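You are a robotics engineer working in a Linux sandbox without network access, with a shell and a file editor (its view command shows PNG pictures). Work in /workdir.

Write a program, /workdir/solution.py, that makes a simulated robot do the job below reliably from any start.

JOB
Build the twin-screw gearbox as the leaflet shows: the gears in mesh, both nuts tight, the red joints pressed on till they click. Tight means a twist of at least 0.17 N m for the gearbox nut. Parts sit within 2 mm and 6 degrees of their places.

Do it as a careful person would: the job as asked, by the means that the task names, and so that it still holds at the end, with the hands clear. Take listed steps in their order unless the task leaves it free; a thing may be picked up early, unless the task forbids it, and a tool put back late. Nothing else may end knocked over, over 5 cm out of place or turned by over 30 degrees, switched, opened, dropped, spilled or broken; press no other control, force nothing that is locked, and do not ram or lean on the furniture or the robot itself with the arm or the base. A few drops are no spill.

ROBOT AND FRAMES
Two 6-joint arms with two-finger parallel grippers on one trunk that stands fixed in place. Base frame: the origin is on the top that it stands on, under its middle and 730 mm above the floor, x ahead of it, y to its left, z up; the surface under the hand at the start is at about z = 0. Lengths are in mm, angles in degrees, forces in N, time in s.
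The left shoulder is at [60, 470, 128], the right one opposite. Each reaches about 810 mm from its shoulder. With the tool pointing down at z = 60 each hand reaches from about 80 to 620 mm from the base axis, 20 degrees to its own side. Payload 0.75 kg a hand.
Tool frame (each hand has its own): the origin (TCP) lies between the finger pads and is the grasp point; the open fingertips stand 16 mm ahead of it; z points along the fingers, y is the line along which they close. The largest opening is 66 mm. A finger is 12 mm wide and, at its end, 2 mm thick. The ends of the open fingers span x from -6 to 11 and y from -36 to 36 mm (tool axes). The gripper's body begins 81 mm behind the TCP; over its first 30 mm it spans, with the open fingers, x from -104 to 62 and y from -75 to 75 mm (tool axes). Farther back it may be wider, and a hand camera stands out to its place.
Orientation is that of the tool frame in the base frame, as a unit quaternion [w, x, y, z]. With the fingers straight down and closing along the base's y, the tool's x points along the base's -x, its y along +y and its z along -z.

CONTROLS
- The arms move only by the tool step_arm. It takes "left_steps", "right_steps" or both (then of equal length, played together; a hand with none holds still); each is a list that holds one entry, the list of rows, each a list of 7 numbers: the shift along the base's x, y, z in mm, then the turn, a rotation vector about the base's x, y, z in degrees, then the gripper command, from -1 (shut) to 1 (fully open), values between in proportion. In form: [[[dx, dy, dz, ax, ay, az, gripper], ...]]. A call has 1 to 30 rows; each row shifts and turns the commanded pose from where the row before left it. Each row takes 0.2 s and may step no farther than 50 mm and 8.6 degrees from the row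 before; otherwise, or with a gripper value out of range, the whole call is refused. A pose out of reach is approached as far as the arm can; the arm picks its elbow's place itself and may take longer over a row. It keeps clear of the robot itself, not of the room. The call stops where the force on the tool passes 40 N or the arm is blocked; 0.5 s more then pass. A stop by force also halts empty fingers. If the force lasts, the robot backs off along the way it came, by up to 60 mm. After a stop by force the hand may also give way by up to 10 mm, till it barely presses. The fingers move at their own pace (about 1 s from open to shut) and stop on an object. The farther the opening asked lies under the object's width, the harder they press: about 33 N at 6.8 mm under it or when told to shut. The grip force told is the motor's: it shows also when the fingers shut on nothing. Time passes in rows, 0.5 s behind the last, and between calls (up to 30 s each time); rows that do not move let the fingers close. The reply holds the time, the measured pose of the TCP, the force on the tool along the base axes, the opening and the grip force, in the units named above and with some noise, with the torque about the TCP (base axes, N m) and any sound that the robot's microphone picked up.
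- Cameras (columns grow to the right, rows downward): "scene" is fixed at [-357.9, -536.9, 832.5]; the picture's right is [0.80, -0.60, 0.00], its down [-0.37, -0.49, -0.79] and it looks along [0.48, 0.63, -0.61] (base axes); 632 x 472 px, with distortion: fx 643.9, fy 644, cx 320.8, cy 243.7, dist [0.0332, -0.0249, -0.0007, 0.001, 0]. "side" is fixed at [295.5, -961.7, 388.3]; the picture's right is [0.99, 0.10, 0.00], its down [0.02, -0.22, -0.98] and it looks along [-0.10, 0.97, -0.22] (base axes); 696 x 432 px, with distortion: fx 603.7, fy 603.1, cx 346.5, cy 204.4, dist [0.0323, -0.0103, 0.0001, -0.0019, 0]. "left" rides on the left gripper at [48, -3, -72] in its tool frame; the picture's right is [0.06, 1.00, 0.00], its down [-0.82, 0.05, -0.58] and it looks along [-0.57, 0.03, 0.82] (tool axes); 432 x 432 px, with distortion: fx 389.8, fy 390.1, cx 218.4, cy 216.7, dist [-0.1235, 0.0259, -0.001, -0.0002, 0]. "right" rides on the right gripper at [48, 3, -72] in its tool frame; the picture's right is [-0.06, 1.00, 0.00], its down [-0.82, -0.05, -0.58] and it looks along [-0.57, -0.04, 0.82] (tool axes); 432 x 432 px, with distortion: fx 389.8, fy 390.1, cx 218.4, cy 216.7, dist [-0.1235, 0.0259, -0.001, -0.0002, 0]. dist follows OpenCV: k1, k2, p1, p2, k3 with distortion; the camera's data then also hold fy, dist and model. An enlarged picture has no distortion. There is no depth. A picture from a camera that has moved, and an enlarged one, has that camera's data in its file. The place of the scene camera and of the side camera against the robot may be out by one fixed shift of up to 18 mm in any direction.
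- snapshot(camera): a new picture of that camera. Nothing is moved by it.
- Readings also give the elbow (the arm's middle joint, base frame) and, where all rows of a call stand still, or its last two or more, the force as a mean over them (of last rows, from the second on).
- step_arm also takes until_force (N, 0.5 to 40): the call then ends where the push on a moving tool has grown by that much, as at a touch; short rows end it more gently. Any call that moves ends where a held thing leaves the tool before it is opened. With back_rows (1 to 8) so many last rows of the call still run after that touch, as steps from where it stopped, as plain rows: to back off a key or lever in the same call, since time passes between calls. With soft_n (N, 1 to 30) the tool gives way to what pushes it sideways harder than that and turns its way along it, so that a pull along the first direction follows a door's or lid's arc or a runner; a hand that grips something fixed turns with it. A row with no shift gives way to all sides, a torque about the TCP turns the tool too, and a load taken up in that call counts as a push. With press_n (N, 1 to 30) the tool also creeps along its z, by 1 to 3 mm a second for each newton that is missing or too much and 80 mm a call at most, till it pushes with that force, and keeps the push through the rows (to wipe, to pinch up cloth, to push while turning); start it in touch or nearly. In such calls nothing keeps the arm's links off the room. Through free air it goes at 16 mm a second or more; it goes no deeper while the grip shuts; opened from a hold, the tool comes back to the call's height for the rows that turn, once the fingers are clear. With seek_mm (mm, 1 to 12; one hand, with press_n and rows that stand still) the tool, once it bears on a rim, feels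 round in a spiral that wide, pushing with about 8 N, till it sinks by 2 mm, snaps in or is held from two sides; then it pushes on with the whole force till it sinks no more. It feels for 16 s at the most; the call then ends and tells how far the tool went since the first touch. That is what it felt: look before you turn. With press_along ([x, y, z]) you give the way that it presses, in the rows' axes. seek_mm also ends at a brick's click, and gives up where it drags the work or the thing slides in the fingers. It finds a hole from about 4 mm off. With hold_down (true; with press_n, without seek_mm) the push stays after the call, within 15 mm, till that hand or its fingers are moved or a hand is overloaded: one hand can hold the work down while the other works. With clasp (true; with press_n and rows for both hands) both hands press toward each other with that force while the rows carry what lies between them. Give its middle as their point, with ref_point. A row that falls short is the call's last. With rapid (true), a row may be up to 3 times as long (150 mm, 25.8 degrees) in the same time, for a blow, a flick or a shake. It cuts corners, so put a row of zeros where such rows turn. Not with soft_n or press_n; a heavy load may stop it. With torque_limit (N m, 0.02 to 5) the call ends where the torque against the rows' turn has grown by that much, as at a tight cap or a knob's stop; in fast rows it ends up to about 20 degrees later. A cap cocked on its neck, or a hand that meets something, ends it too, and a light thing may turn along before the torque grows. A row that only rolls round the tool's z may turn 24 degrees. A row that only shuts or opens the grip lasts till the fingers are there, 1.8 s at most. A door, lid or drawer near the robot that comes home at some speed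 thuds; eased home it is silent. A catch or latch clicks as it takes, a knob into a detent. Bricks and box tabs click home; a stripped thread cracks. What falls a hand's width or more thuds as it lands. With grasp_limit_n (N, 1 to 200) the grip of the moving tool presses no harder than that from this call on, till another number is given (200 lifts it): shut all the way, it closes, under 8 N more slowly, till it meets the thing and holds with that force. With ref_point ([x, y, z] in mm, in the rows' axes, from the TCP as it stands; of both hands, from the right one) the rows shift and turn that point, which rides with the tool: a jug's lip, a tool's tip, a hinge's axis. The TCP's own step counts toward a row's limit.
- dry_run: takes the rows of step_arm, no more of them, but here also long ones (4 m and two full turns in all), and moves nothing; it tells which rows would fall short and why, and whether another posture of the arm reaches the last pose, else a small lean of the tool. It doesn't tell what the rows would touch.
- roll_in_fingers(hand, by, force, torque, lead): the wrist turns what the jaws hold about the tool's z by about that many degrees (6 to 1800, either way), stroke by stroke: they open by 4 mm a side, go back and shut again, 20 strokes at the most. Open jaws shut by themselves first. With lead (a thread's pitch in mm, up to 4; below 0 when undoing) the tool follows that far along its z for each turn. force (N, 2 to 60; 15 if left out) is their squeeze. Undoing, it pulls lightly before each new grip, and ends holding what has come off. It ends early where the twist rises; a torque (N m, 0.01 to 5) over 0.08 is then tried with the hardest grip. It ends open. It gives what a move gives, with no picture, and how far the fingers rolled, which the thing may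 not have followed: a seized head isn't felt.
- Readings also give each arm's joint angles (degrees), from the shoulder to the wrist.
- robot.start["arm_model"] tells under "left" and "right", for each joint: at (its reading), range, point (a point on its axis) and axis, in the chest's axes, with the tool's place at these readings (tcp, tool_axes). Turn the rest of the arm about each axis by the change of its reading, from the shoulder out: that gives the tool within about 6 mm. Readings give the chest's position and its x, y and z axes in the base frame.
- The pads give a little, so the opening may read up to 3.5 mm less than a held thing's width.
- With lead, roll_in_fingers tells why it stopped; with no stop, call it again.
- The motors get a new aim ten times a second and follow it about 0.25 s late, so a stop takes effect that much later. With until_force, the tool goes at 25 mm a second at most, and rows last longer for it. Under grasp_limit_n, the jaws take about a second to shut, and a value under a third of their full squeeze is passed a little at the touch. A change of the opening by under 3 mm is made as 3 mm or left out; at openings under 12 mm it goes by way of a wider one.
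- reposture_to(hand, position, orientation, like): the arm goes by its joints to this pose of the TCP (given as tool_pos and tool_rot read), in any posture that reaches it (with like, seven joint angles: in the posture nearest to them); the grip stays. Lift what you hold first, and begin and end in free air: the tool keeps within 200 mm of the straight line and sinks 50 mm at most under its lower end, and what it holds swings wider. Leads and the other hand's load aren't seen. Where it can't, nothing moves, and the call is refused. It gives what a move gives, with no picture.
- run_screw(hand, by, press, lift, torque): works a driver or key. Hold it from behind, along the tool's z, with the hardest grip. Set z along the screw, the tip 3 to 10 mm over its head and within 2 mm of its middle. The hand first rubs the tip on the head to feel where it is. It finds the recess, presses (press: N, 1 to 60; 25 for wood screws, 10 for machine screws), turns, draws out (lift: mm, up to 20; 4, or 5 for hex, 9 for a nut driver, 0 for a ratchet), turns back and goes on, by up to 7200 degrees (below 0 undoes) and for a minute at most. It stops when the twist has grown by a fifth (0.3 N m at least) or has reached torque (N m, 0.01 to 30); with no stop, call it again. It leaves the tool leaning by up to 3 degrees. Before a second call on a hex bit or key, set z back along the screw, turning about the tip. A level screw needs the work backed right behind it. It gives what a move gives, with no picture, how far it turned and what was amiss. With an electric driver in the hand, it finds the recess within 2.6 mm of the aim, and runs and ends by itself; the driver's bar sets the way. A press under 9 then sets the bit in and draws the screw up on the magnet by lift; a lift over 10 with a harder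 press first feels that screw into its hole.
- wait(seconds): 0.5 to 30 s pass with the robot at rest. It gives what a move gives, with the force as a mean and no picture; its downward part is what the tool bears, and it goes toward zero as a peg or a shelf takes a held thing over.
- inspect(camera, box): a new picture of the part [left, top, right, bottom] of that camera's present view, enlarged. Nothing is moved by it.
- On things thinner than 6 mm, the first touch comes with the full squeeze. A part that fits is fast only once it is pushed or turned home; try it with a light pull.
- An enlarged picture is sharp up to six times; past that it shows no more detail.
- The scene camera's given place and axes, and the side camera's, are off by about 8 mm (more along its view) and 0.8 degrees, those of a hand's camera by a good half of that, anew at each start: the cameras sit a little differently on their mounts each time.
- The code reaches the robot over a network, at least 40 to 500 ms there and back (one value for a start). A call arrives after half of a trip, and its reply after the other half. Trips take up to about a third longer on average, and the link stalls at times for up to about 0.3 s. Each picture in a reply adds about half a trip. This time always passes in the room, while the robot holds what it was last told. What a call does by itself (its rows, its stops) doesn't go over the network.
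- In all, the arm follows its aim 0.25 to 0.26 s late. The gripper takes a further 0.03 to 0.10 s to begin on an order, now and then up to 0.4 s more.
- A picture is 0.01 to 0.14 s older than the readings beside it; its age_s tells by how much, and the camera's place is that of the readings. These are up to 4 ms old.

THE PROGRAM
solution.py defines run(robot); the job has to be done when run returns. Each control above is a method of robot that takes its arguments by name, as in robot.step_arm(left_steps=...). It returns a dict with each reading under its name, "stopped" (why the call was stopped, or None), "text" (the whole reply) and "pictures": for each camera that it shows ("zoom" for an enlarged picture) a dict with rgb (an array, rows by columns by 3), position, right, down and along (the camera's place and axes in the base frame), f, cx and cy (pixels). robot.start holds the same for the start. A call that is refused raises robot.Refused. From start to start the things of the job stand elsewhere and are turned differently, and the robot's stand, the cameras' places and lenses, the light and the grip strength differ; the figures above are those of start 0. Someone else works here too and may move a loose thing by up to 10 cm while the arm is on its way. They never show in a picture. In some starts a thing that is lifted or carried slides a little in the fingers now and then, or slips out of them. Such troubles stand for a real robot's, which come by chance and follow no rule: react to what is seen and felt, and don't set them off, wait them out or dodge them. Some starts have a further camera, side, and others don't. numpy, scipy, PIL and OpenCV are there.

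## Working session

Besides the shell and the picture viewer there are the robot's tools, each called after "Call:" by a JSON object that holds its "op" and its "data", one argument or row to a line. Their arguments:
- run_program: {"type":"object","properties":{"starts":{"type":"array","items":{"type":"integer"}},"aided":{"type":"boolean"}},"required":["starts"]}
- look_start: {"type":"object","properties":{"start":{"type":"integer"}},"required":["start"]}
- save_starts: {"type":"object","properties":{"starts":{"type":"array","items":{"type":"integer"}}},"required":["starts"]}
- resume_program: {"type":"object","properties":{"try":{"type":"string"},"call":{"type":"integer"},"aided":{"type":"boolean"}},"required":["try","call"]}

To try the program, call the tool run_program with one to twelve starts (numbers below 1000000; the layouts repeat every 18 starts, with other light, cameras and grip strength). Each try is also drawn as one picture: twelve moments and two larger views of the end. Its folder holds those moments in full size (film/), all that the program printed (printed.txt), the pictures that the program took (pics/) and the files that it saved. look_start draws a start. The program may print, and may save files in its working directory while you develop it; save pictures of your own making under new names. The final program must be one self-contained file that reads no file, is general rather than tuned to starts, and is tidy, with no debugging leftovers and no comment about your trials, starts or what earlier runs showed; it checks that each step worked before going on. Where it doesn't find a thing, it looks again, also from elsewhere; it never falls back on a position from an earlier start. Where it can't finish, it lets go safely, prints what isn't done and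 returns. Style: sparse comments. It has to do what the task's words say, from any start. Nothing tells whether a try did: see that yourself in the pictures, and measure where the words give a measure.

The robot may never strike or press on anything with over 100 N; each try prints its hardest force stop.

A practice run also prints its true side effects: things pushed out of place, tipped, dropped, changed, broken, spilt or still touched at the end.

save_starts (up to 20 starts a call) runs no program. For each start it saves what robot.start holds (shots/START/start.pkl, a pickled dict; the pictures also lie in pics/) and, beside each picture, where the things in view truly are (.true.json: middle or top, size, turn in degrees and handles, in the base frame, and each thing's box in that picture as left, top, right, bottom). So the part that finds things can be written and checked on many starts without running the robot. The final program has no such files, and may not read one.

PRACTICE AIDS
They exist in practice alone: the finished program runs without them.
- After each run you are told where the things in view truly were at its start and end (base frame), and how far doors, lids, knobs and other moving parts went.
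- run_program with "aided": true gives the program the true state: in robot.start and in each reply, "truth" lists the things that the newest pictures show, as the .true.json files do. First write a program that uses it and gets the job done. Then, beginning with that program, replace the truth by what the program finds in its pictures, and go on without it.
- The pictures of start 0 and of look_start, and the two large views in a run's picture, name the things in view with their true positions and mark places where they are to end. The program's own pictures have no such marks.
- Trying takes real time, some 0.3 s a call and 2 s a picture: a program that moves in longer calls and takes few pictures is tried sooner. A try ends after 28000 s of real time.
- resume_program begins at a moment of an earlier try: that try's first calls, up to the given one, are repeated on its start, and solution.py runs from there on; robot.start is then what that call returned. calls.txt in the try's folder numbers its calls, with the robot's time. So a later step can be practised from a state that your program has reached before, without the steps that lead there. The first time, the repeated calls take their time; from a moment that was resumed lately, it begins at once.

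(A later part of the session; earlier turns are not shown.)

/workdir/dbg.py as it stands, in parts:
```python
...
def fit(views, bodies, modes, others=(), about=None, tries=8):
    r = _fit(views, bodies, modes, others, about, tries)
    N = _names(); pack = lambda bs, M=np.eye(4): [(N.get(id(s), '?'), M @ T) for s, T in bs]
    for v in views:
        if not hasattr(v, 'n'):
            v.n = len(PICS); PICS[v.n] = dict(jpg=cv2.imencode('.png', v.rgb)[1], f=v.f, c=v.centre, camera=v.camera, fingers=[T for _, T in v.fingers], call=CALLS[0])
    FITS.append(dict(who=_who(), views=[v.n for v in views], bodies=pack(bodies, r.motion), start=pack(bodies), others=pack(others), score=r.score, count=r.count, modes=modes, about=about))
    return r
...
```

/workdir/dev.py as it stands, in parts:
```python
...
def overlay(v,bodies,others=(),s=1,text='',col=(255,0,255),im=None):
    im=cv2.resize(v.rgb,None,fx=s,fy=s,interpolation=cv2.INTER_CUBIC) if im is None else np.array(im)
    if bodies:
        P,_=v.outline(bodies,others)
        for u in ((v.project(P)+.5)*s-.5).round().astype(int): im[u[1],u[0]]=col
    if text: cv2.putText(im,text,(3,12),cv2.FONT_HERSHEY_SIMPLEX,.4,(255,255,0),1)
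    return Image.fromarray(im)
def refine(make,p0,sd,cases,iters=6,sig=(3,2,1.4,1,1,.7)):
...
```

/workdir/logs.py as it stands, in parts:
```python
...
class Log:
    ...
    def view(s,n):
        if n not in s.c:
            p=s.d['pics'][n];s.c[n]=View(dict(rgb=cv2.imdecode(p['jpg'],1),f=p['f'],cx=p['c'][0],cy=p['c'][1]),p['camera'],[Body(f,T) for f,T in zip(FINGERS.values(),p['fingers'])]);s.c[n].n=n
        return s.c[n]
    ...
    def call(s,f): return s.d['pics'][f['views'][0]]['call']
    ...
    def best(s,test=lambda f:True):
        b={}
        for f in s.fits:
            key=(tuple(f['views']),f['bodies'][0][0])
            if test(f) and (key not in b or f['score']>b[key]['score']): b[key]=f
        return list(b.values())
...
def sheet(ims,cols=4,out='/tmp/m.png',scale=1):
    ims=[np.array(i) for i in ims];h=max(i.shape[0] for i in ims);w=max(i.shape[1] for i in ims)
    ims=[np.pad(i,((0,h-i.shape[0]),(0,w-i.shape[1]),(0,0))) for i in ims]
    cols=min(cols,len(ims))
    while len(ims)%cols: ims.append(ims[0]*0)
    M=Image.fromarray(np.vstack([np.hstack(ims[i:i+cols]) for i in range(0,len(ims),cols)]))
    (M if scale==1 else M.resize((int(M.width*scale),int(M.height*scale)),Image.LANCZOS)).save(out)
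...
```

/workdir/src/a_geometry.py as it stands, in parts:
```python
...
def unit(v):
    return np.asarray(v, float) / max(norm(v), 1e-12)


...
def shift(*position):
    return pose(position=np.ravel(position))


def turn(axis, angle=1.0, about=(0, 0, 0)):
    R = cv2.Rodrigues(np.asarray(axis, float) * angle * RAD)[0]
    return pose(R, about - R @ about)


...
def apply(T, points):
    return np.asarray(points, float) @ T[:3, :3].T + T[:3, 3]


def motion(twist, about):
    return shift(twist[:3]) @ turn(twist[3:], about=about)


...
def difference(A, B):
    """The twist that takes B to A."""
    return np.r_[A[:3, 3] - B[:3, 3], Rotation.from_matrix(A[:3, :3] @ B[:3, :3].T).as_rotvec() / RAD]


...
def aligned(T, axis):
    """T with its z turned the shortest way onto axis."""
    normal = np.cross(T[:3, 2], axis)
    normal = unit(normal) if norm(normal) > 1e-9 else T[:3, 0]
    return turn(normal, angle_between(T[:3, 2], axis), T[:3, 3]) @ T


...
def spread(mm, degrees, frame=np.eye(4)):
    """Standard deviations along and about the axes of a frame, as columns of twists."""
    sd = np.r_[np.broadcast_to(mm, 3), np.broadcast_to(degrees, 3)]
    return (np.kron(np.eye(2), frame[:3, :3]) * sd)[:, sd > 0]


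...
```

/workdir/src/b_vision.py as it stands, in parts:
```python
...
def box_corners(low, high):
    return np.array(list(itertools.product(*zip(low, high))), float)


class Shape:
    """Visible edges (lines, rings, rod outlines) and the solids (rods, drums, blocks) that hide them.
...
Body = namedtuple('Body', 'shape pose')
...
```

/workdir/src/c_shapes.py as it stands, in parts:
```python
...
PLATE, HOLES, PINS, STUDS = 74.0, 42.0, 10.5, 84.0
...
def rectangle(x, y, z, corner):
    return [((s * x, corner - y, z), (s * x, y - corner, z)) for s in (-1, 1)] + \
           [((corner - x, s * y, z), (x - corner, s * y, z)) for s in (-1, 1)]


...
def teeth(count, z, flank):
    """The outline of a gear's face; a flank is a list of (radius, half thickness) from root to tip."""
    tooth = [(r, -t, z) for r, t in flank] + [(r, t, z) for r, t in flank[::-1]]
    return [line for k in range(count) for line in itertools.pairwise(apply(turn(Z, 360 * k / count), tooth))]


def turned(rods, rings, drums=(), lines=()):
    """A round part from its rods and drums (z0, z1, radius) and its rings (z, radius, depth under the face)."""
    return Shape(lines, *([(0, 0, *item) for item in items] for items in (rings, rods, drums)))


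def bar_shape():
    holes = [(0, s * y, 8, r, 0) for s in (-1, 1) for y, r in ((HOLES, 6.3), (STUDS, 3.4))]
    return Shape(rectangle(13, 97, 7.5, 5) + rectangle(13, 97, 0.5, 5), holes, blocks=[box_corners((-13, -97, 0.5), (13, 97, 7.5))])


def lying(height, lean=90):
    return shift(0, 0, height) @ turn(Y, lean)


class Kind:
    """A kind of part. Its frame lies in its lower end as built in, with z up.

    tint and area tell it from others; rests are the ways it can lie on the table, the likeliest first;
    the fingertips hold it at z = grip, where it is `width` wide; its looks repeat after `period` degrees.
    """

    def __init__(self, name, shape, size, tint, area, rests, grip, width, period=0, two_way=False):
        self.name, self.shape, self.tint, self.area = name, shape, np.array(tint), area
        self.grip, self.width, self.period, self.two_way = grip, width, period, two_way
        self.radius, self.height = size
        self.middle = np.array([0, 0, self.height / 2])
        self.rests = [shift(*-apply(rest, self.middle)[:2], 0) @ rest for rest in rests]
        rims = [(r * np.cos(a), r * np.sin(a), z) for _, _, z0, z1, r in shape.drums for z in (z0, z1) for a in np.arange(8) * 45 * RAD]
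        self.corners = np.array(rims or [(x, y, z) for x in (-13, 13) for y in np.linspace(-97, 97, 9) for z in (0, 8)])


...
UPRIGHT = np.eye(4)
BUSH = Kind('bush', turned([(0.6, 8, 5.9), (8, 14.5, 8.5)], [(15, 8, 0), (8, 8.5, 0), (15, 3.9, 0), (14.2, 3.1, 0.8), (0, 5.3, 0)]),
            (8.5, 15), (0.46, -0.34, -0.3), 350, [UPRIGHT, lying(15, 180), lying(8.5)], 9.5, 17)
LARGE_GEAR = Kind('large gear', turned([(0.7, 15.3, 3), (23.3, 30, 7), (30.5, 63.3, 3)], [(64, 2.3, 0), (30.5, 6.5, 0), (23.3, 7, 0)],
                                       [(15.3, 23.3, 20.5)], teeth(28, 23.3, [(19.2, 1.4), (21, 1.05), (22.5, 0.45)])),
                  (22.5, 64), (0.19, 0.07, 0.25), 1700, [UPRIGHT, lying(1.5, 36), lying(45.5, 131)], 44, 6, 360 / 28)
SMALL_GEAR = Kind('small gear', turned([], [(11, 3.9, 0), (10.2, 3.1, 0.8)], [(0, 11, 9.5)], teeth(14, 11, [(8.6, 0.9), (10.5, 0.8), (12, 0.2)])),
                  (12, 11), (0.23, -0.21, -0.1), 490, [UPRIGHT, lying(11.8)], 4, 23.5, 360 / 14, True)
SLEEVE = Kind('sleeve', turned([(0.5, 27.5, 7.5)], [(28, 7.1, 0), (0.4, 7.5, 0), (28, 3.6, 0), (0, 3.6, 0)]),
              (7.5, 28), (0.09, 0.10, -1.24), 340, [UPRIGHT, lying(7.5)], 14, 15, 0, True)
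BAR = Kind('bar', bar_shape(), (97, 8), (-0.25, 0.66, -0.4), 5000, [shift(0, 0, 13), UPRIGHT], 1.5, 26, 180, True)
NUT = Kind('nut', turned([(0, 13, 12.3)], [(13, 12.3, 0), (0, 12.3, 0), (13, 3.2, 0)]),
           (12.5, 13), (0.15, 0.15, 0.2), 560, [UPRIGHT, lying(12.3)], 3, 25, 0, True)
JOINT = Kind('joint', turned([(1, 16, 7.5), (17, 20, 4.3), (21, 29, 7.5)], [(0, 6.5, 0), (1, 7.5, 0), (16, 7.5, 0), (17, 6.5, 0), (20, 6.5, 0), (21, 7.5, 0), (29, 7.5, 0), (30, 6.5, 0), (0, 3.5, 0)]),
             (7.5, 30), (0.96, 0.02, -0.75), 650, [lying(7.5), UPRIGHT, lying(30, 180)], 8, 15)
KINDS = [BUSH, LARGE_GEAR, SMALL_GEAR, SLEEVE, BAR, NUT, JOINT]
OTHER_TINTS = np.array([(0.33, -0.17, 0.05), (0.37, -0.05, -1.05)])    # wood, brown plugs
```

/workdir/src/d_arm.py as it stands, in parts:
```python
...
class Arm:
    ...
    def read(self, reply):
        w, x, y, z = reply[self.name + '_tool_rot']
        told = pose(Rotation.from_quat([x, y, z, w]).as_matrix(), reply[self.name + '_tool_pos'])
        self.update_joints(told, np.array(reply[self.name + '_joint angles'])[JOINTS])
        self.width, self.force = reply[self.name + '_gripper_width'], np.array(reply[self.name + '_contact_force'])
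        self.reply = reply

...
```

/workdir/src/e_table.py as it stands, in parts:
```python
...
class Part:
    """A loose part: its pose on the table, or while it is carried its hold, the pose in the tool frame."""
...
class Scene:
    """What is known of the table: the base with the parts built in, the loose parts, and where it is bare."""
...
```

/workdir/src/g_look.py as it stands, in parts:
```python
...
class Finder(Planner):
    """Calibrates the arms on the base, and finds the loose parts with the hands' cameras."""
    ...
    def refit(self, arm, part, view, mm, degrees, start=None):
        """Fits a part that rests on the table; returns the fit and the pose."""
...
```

View /tmp/m.png

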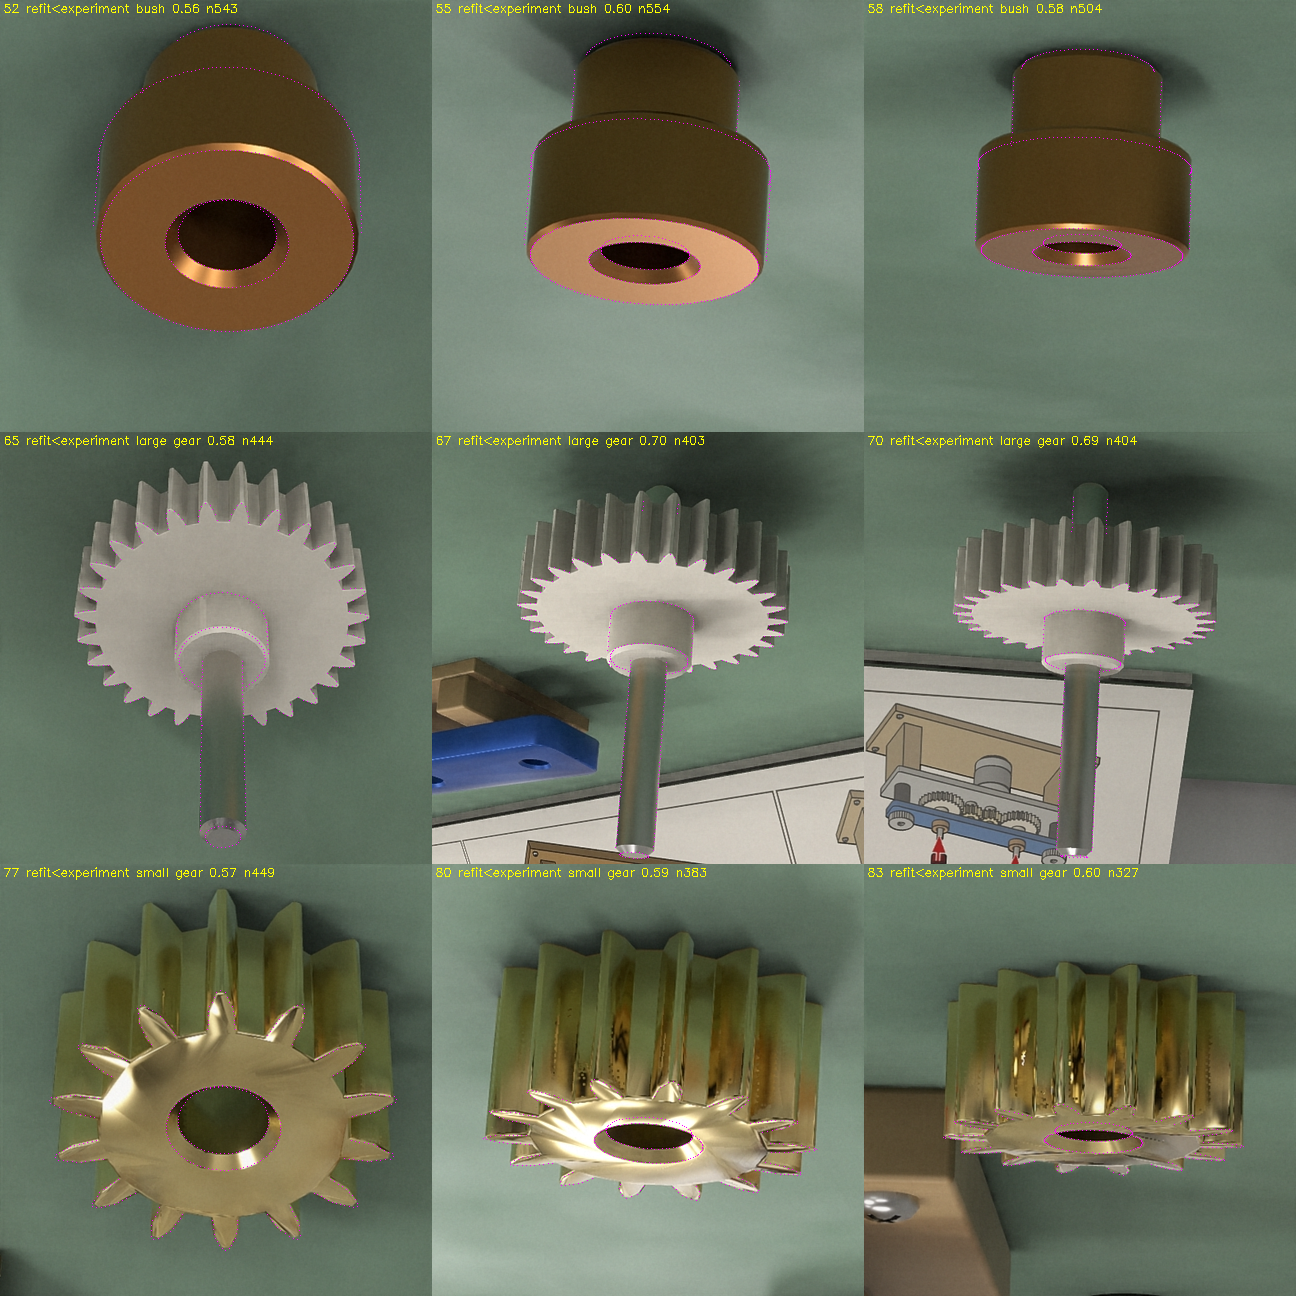

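View /tmp/m2.png

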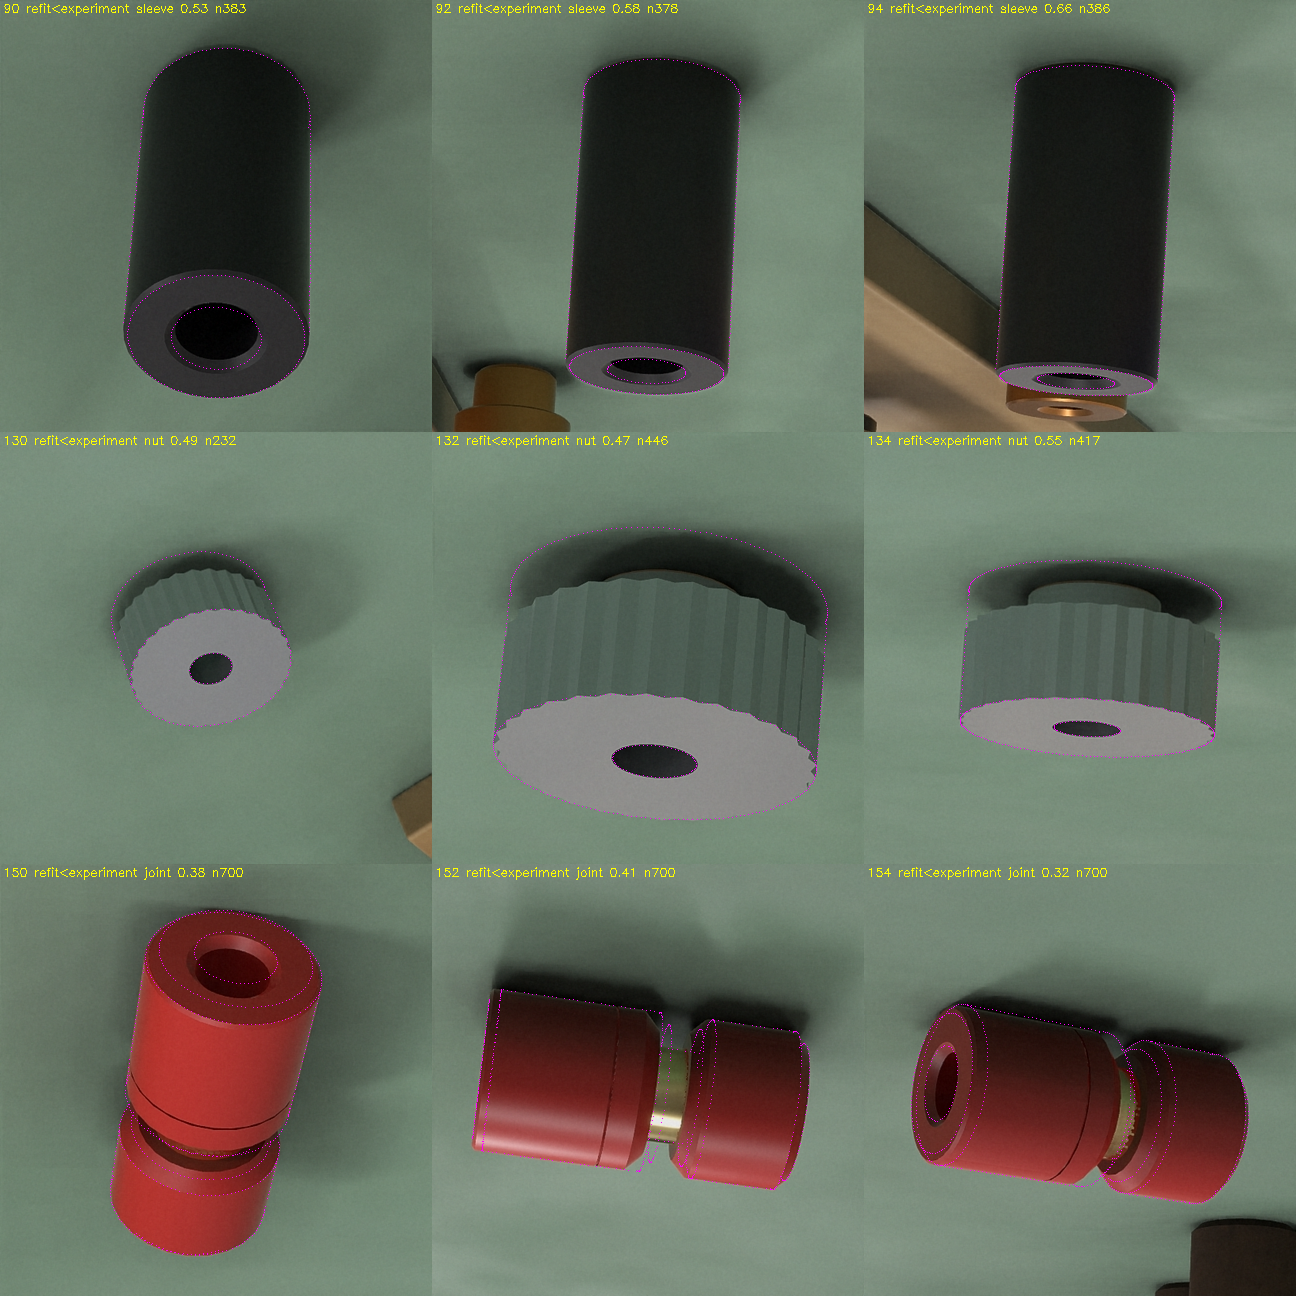

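```bash
cd /workdir && cat > t_shape.py <<'E'
from logs import *
def teeth2(count,z0,z1,flank):
    tips=[apply(turn(Z,360*k/count),[(flank[-1][0],0,z0),(flank[-1][0],0,z1)]) for k in range(count)]
    return teeth(count,z1,flank)+tips
M={}
M['bush']=(lambda p:turned([(p['c0'],p['zf'],p['rs']),(p['zf']+p['c1'],p['h']-p['c2'],p['R'])],[(p['h'],p['R']-p['c2'],0),(p['h']-p['c2'],p['R'],0),(p['zf']+p['c1'],p['R'],0),(p['zf'],p['R']-p['c1'],0),(p['h'],p['rc'],0),(p['h']-p['c3'],p['rb'],p['c3']),(p['c0'],p['rs'],0)]),
  dict(c0=.6,zf=7,rs=5.9,c1=.6,h=15,c2=.5,R=8.4,rc=3.9,c3=.8,rb=3.1),dict(c0=.3,zf=.6,rs=.3,c1=.3,h=.3,c2=.3,R=.2,rc=.3,c3=.3,rb=.3))
M['large gear']=(lambda p:turned([(p['c'],p['z0'],p['r']),(p['z1'],p['zh']-p['ch'],p['rh']),(p['zh'],p['h']-p['c'],p['r'])],[(p['h'],p['r']-p['c'],0),(p['h']-p['c'],p['r'],0),(p['c'],p['r'],0),(p['zh'],p['rh']-p['ch'],0),(p['zh']-p['ch'],p['rh'],0),(p['z1'],p['rh'],0)],[(p['z0'],p['z1'],21)],
   teeth(28,p['z1'],[(p['r0'],p['t0']),(21,p['t1']),(p['R'],p['t2'])])+teeth(28,p['z0'],[(21.2,p['t1']),(p['R'],p['t2'])])),
  dict(c=.8,z0=12.5,r=3,z1=23.3,zh=31.3,ch=.6,rh=7,h=64,r0=19.2,t0=1.4,t1=1.05,R=22.5,t2=.4),dict(c=.3,z0=1,r=.2,z1=1,zh=1,ch=.3,rh=.3,h=.3,r0=.3,t0=.3,t1=.3,R=.05,t2=.2))
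M['small gear']=(lambda p:turned([],[(p['h'],p['rc'],0),(p['h']-p['c3'],p['rb'],p['c3']),(p['h'],p['r0'],0)],[(0,p['h'],10.5)],
   teeth(14,p['h'],[(p['r0'],p['t0']),(10.5,p['t1']),(p['R'],p['t2'])])+teeth(14,0,[(10.7,p['t1']),(p['R'],p['t2'])])),
  dict(h=11,rc=3.9,c3=.8,rb=3.1,r0=8.6,t0=.9,t1=.8,R=12,t2=.2),dict(h=.5,rc=.3,c3=.3,rb=.3,r0=.3,t0=.3,t1=.3,R=.1,t2=.2))
M['sleeve']=(lambda p:turned([(p['c'],p['h']-p['c'],p['R'])],[(p['h']-p['c'],p['R'],0),(p['c'],p['R'],0),(p['h'],p['rc'],0),(p['h']-p['c3'],p['rb'],p['c3'])]),
  dict(c=.5,h=28,R=7.5,rc=4.1,c3=.8,rb=3.3),dict(c=.01,h=.3,R=.2,rc=.3,c3=.3,rb=.3))
M['nut']=(lambda p:turned([(0,p['z0'],p['rs']),(p['z0'],p['h'],p['R'])],[(p['h'],p['R'],0),(p['z0'],p['R'],0),(p['h'],p['rb'],0),(0,p['rs'],0)]),
  dict(z0=3.5,rs=7,h=13,R=12.3,rb=3.2),dict(z0=1,rs=.6,h=.4,R=.2,rb=.3))
M['joint']=(lambda p:turned([(p['c0'],p['z1'],p['R']),(p['z2'],p['z3'],p['rn']),(p['z4'],p['h']-p['c5'],p['R'])],[(0,p['R']-p['c0'],0),(p['c0'],p['R'],0),(p['zg'],p['R'],0),(p['z1'],p['R'],0),(p['z2'],p['r2'],0),(p['z3'],p['r2'],0),(p['z4'],p['R'],0),(p['h']-p['c5'],p['R'],0),(p['h'],p['R']-p['c5'],0),(0,p['rc'],0),(p['c3'],p['rb'],-p['c3'])]),
  dict(c0=.5,z1=14.3,R=7.5,z2=16,z3=18.6,rn=4,z4=20.3,h=30,c5=.9,zg=12,r2=5.8,rc=3.8,c3=.8,rb=3),dict(c0=.3,z1=.6,R=.2,z2=.6,z3=.6,rn=.4,z4=.6,h=.3,c5=.3,zg=.6,r2=.5,rc=.3,c3=.3,rb=.3))
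M['bar']=(lambda p:Shape(rectangle(p['w'],p['l'],p['h']-p['c'],5)+rectangle(p['w'],p['l'],p['c'],5),[(0,s*y,p['h'],r,0) for s in(-1,1) for y,r in((HOLES,p['r1']),(STUDS,p['r2']))],blocks=[box_corners((-p['w'],-p['l'],p['c']),(p['w'],p['l'],p['h']-p['c']))]),
  dict(w=13,l=97,h=8,c=.5,r1=6.3,r2=3.4),dict(w=.3,l=.4,h=.2,c=.3,r1=.4,r2=.4))
Ls=[Log(r) for r in ('010_start0','010_start6','010_start10')]
for name in sys.argv[1:]:
    make,p0,sd=M[name];kind=[k for k in KINDS if k.name==name][0];cases=[]
    for i,L in enumerate(Ls):
        for n,T,shots in L.d['close']:
            if n!=name or (n=='nut' and i): continue
            for s in shots:
                v=L.view(s);modes=spread(2.,1.)
                if kind.period: modes=np.c_[modes,spread(0,(0,0,3),T)]
                if n=='joint': modes=np.c_[modes,spread(0,(3,3,3))]
                else: T=aligned(T,Z) if T[2,2]>.97 else T
                if T[2,2]>.97 and n!='bar': T=shift(0,0,-T[2,3])@T
                f=fit([v],[Body(make(p0),T)],modes*1.5,about=apply(T,kind.middle))
                if f.score>.35: cases.append(dict(views=[v],T=T,modes=modes,a=np.linalg.lstsq(modes,difference(f.motion@T,T),rcond=None)[0]))
    print(name,len(cases));p=refine(lambda p,a:[Body(make(p),np.eye(4))],p0,sd,cases,sig=(4,3,2,2,1.4,1,1,.7))
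    print('depth',np.array([(c['fit'][:3,3]-c['T'][:3,3])@unit(c['T'][:3,3]-c['views'][0].camera[:3,3]) for c in cases]).round(1))
    sheet([overlay(c['views'][0],[Body(make(p),c['fit'])]) for c in cases[:4]],4,'/tmp/s_%s.png'%name[:3])
E
python3 t_shape.py bush "large gear" "small gear" sleeve nut joint bar && python3 -c "
from logs import *
sheet([Image.open('/tmp/s_%s.png'%n) for n in ('bus','lar','nut','joi','bar')],1,scale=.85)"
```

```text
bush 10
{'c0': '0.621+-0.104', 'zf': '7.322+-0.085', 'rs': '5.966+-0.021', 'c1': '0.001+-0.017', 'h': '15.064+-0.062', 'c2': '0.311+-0.004', 'R': '8.509+-0.026', 'rc': '4.015+-0.013', 'c3': '0.846+-0.011', 'rb': '3.200+-0.011'} score 0.72
depth [-0.7 -0.7 -0.8  0.3 -0.5 -0.2  0.3  0.7 -0.2 -0.8]
large gear 12
{'c': '1.026+-0.015', 'z0': '14.224+-0.063', 'r': '3.029+-0.008', 'z1': '24.210+-0.068', 'zh': '32.345+-0.077', 'ch': '0.643+-0.011', 'rh': '7.045+-0.014', 'h': '64.526+-0.121', 'r0': '19.192+-0.290', 't0': '1.352+-0.072', 't1': '0.917+-0.019', 'R': '22.477+-0.037', 't2': '0.307+-0.020'} score 0.63
depth [ 0.1  0.4 -0.   0.5 -0.5 -0.9 -0.7 -0.5 -0.5 -0.9 -0.7 -0.4]
small gear 12
{'h': '10.969+-0.024', 'rc': '3.966+-0.010', 'c3': '0.795+-0.009', 'rb': '3.158+-0.008', 'r0': '8.646+-0.017', 't0': '1.002+-0.007', 't1': '0.863+-0.008', 'R': '11.884+-0.024', 't2': '0.278+-0.009'} score 0.54
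depth [-0.2  0.9 -0.4  0.9 -0.7 -0.1  1.2  0.4 -0.5 -0.4 -0.   1. ]
sleeve 12
{'c': '0.454+-0.008', 'h': '28.619+-0.078', 'R': '7.495+-0.020', 'rc': '4.160+-0.013', 'c3': '0.959+-0.014', 'rb': '3.344+-0.011'} score 0.67
depth [-0.7 -0.2  0.  -0.  -0.2  0.6 -0.1  0.2  0.2 -0.   0.5  0.2]
nut 4
{'z0': '4.009+-0.057', 'rs': '7.129+-0.078', 'h': '12.992+-0.069', 'R': '12.444+-0.043', 'rb': '3.324+-0.020'} score 0.57
depth [ 0.4  0.  -0.5 -1.2]
joint 4
{'c0': '0.300+-0.012', 'z1': '14.537+-0.071', 'R': '7.506+-0.036', 'z2': '16.058+-0.079', 'z3': '18.985+-0.092', 'rn': '4.293+-0.059', 'z4': '20.508+-0.100', 'h': '30.018+-0.145', 'c5': '0.988+-0.028', 'zg': '12.024+-0.060', 'r2': '5.976+-0.035', 'rc': '4.004+-0.027', 'c3': '0.803+-0.027', 'rb': '3.160+-0.027'} score 0.65
depth [-1.3 -0.9 -1.2 -0.1]
bar 9
{'w': '13.007+-0.025', 'l': '97.227+-0.147', 'h': '7.661+-0.166', 'c': '0.057+-0.098', 'r1': '6.256+-0.024', 'r2': '3.622+-0.073'} score 0.82
depth [-0.2  1.1  0.   0.9  1.2  0.6  0.   0.4 -0.7]
```

View /tmp/m.png

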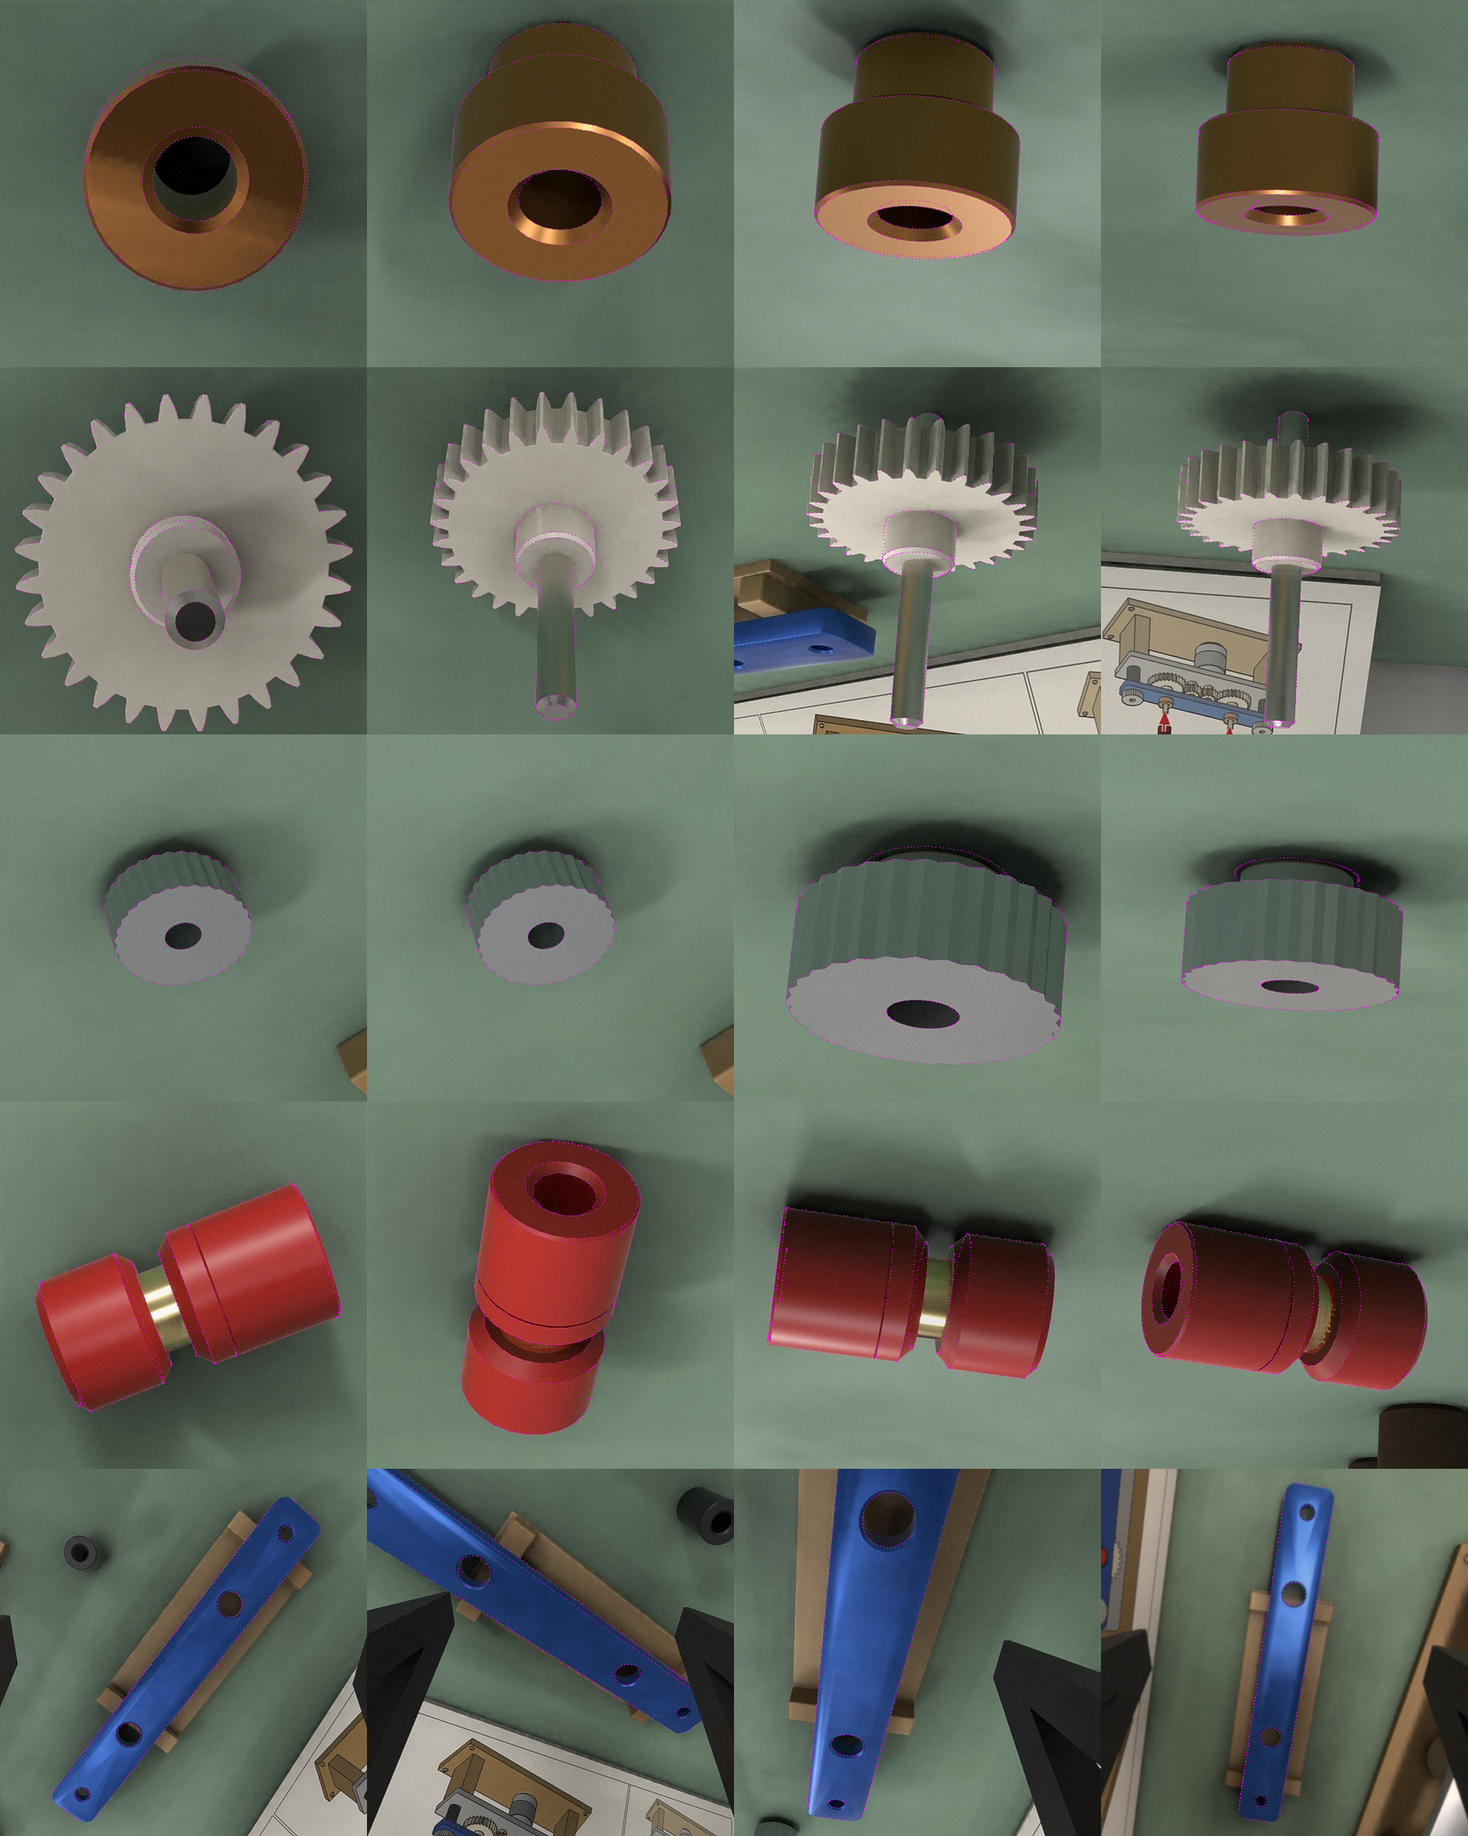

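```bash
cd /workdir && python3 - <<'E'
s=open('src/c_shapes.py').read()
a=s.index('def bar_shape');b=s.index('def lying')
s=s[:a]+'''def bar_shape():
    holes = [(0, s * y, 8, r, 0) for s in (-1, 1) for y, r in ((HOLES, 6.25), (STUDS, 3.6))]
    return Shape(rectangle(13, 97, 7.8, 5) + rectangle(13, 97, 0.2, 5), holes, blocks=[box_corners((-13, -97, 0.2), (13, 97, 7.8))])


'''+s[b:]
a=s.index("BUSH = Kind");b=s.index('KINDS = ')
s=s[:a]+'''BUSH = Kind(
    'bush', turned([(0.6, 7.3, 5.97), (7.3, 14.7, 8.5)], [(0.6, 5.97, 0), (7.3, 8.5, 0), (14.7, 8.5, 0), (15, 4, 0), (14.2, 3.2, 0.8),
                                                         (0, 4, 0), (0.8, 3.2, -0.8)]),
    (8.5, 15), (0.46, -0.34, -0.3), 350, [UPRIGHT, lying(15, 180), lying(8.5)], 12, 17)
LARGE_GEAR = Kind(
    'large gear', turned([(1, 14, 3), (24, 31.4, 7), (32, 63, 3)], [(1, 3, 0), (24, 7, 0), (31.4, 7, 0), (32, 6.4, 0), (63, 3, 0), (64, 2, 0)],
                         [(14, 24, 20.8)], teeth(28, 24, [(19.05, 1.35), (20.85, 0.91), (22.3, 0.3)]) + teeth(28, 14, [(21, 0.9), (22.3, 0.3)])),
    (22.3, 64), (0.19, 0.07, 0.25), 1700, [UPRIGHT, lying(1.6, 36), lying(44, 121)], 46, 6, 360 / 28)
SMALL_GEAR = Kind(
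    'small gear', turned([], [(11, 3.96, 0), (10.2, 3.16, 0.8), (11, 8.65, 0), (0, 3.96, 0)], [(0, 11, 10.5)],
                         teeth(14, 11, [(8.65, 1), (10.5, 0.86), (11.88, 0.28)]) + teeth(14, 0, [(10.7, 0.86), (11.88, 0.28)])),
    (11.9, 11), (0.23, -0.21, -0.1), 490, [UPRIGHT, lying(11.7)], 6.5, 23.3, 360 / 14, True)
SLEEVE = Kind(
    'sleeve', turned([(0.2, 27.7, 7.47)], [(0, 7.47, 0), (27.7, 7.47, 0), (28.1, 4.15, 0), (27.2, 3.33, 0.9), (0, 4.15, 0)]),
    (7.5, 28), (0.09, 0.10, -1.24), 340, [UPRIGHT, lying(7.5)], 18, 15, 0, True)
BAR = Kind('bar', bar_shape(), (97, 8), (-0.25, 0.66, -0.4), 5000, [shift(0, 0, 13), UPRIGHT], 4, 26, 180, True)
NUT = Kind(
    'nut', turned([(0, 4, 7), (4, 13, 12.42)], [(0, 7, 0), (4, 12.42, 0), (13, 12.42, 0), (13, 3.31, 0), (0, 3.31, 0)]),
    (12.5, 13), (0.15, 0.15, 0.2), 560, [UPRIGHT, lying(13, 180), lying(12.4)], 8, 25)
JOINT = Kind(
    'joint', turned([(0.3, 14.5, 7.5), (16, 19, 4.3), (20.5, 29, 7.5)],
                    [(0, 4, 0), (0.8, 3.16, -0.8), (0.3, 7.5, 0), (12, 7.5, 0), (16, 6, 0), (19, 6, 0), (29, 7.5, 0), (30, 6.5, 0)],
                    [(14.5, 16, 6), (19, 20.5, 6), (29, 30, 6.5)]),
    (7.5, 30), (0.96, 0.02, -0.75), 650, [lying(7.5), UPRIGHT, lying(30, 180)], 24.5, 15)
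'''+s[b:]
s=s.replace("the fingertips hold it at z = grip","the fingers hold it at z = grip")
open('src/c_shapes.py','w').write(s)
E
cat > t_exam.py <<'E'
from logs import *
import time
K={k.name:k for k in KINDS}
class A: pass
ims=[]
for run in sys.argv[1:]:
    L=Log(run);seen=set()
    for f in L.fits:
        if 'examine' not in f['who'] or f['views'][0] in seen: continue
        n=f['views'][0];seen.add(n);v=L.view(n);kind=K[f['start'][0][0]]
        place=apply(f['start'][0][1],kind.middle)*(1,1,0)
        F=Finder.__new__(Finder);F.scene=Scene();F.scene.base=f['others'][0][1];t=time.time();out=[];best=(0,None)
        for rest in kind.rests:
            sc=[]
            for yaw in range(0, 1 if abs(rest[2, 2]) > 0.97 and kind is not BAR else 180 if kind.two_way else 360, 20):
                s,T=F.refit(None,Part(kind,place,1),v,6+kind.radius/4,9,shift(place)@turn(Z,yaw)@rest);sc.append(s.score*(s.count>40))
                if sc[-1]>best[0]: best=sc[-1],T
            out.append(np.round(max(sc),2))
            if kind is JOINT and len(sc)>9: i=np.argmax(sc);out.append(-np.round(max(np.roll(sc,9-i)[[-1,0,1]]),2))
        print(run,L.call(f),kind.name,place[:2].round(),np.array(out),'%.1fs'%(time.time()-t),flush=True)
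        if best[0]: ims.append(overlay(v,[Body(kind.shape,best[1])],text='%d %s %.2f'%(L.call(f),kind.name,best[0])))
sheet(ims[:40],8,scale=.5)
E
python3 t_exam.py 010_start0 010_start6 010_start10
```

```text
010_start0 48 bush [193. 361.] [0.79 0.56 0.17] 2.1s
010_start0 61 large gear [410. 364.] [0.7  0.25 0.13] 3.1s
010_start0 73 small gear [236. 224.] [0.68 0.32] 1.0s
010_start0 86 sleeve [377. 221.] [0.83 0.23] 0.7s
010_start0 97 bar [449. 201.] [0.92 0.39] 1.3s
010_start0 106 nut [390.  50.] [0.49 0.36 0.16] 1.6s
010_start0 109 nut [390.  51.] [0.48 0.27 0.2 ] 1.7s
010_start0 112 nut [198.  -1.] [0.5  0.36 0.19] 1.7s
010_start0 115 nut [199.   1.] [0.5  0.27 0.22] 1.7s
010_start0 120 nut [ 6. 51.] [0.1  0.07 0.32] 1.6s
010_start0 123 nut [11. 40.] [0.08 0.06 0.24] 1.5s
010_start0 126 nut [200.  -3.] [0.58 0.33 0.32] 1.3s
010_start0 137 joint [221. 134.] [ 0.6  -0.33  0.22  0.19] 1.6s
010_start0 140 joint [217. 141.] [ 0.63 -0.36  0.16  0.18] 1.6s
010_start0 143 joint [ 142. -116.] [ 0.59 -0.48  0.2   0.26] 1.6s
010_start0 146 joint [ 142. -116.] [ 0.7  -0.48  0.23  0.22] 1.7s
010_start6 52 bush [431. 171.] [0.71 0.65 0.16] 2.7s
010_start6 64 large gear [365. 372.] [0.17 0.58 0.18] 3.3s
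010_start6 75 small gear [433. 213.] [0.55 0.35] 1.1s
010_start6 88 sleeve [458. 264.] [0.82 0.2 ] 0.6s
010_start6 101 bar [458.  44.] [0.87 0.71] 1.4s
010_start6 110 nut [231. 201.] [0.43 0.32 0.14] 2.0s
010_start6 113 nut [231. 203.] [0.42 0.23 0.18] 2.1s
010_start6 117 nut [ 268. -162.] [0.43 0.33 0.15] 2.0s
010_start6 120 nut [ 270. -162.] [0.38 0.21 0.15] 2.2s
010_start6 125 nut [ 268. -163.] [0.42 0.32 0.13] 2.1s
010_start6 128 nut [ 271. -162.] [0.38 0.21 0.14] 2.2s
010_start6 132 nut [477.  55.] [0.12 0.11 0.51] 1.6s
010_start6 135 nut [477.  55.] [0.07 0.08 0.38] 1.6s
010_start6 138 nut [ 39. -13.] [0.12 0.16 0.39] 1.8s
010_start6 141 nut [ 39. -13.] [0.09 0.09 0.47] 1.6s
010_start6 152 joint [196.  42.] [ 0.5  -0.44  0.27  0.21] 1.7s
010_start6 155 joint [203.  45.] [ 0.65 -0.41  0.17  0.2 ] 1.7s
010_start6 159 joint [ 477. -135.] [ 0.54 -0.46  0.23  0.19] 2.1s
010_start6 162 joint [ 474. -128.] [ 0.61 -0.38  0.19  0.2 ] 1.7s
010_start6 167 joint [ 475. -135.] [ 0.5  -0.4   0.25  0.24] 1.7s
010_start6 170 joint [ 476. -143.] [ 0.62 -0.32  0.15  0.19] 2.0s
010_start6 176 joint [197.  41.] [ 0.45 -0.39  0.24  0.25] 1.7s
010_start6 179 joint [192.  48.] [ 0.64 -0.37  0.17  0.18] 1.7s
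010_start6 188 joint [196.  41.] [ 0.45 -0.41  0.24  0.22] 1.7s
010_start6 191 joint [202.  45.] [ 0.66 -0.41  0.16  0.21] 1.6s
010_start6 194 joint [195.  42.] [ 0.5  -0.43  0.26  0.23] 1.7s
010_start6 197 joint [203.  45.] [ 0.66 -0.4   0.16  0.19] 1.7s
010_start6 215 joint [196.  42.] [ 0.46 -0.42  0.26  0.22] 1.6s
010_start6 218 joint [203.  45.] [ 0.66 -0.4   0.16  0.19] 1.6s
010_start6 230 joint [ 476. -135.] [ 0.52 -0.48  0.16  0.17] 2.0s
010_start6 233 joint [ 474. -127.] [ 0.62 -0.38  0.2   0.21] 1.8s
010_start10 52 bush [389. 187.] [0.88 0.66 0.16] 2.5s
010_start10 65 large gear [320. 197.] [0.23 0.69 0.21] 2.7s
010_start10 77 small gear [428. 285.] [0.67 0.33] 0.7s
010_start10 90 sleeve [443. 222.] [0.84 0.25] 0.7s
010_start10 104 bar [462.  99.] [0.91 0.75] 1.2s
010_start10 113 nut [458. 319.] [0.12 0.09 0.33] 2.0s
010_start10 116 nut [458. 319.] [0.08 0.08 0.27] 1.9s
010_start10 119 nut [175. 105.] [0.41 0.31 0.17] 2.0s
010_start10 122 nut [175. 106.] [0.47 0.26 0.19] 1.7s
010_start10 125 nut [146. -11.] [0.49 0.36 0.2 ] 1.6s
010_start10 128 nut [146. -10.] [0.49 0.28 0.2 ] 1.6s
010_start10 133 nut [175. 105.] [0.49 0.36 0.16] 1.6s
010_start10 136 nut [175. 105.] [0.47 0.26 0.19] 1.7s
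010_start10 139 nut [147. -11.] [0.5  0.37 0.17] 1.6s
010_start10 142 nut [145. -10.] [0.49 0.26 0.2 ] 1.6s
010_start10 145 nut [ 38. -14.] [0.17 0.15 0.45] 1.7s
010_start10 156 joint [237. 145.] [ 0. -0.  0.  0.] 0.0s
010_start10 159 joint [237. 145.] [ 0. -0.  0.  0.] 0.0s
010_start10 163 joint [ 416. -150.] [ 0.55 -0.49  0.32  0.23] 1.7s
010_start10 166 joint [ 409. -146.] [ 0.76 -0.37  0.16  0.19] 1.7s
010_start10 171 joint [ 415. -151.] [ 0.49 -0.47  0.26  0.24] 1.6s
010_start10 174 joint [ 412. -144.] [ 0.77 -0.44  0.22  0.26] 1.7s
010_start10 179 joint [ 413. -151.] [ 0.58 -0.47  0.23  0.2 ] 2.3s
010_start10 182 joint [ 421. -156.] [ 0.65 -0.26  0.18  0.2 ] 1.8s
010_start10 191 joint [ 414. -151.] [ 0.6  -0.47  0.22  0.18] 2.2s
010_start10 194 joint [ 422. -156.] [ 0.64 -0.41  0.19  0.2 ] 1.7s
010_start10 216 joint [234. 143.] [ 0.51 -0.48  0.2   0.19] 2.1s
010_start10 219 joint [237. 150.] [ 0.77 -0.4   0.19  0.19] 1.8s
010_start10 224 joint [233. 143.] [ 0.5  -0.48  0.24  0.21] 1.7s
010_start10 227 joint [241. 144.] [ 0.75 -0.37  0.15  0.19] 2.1s
```

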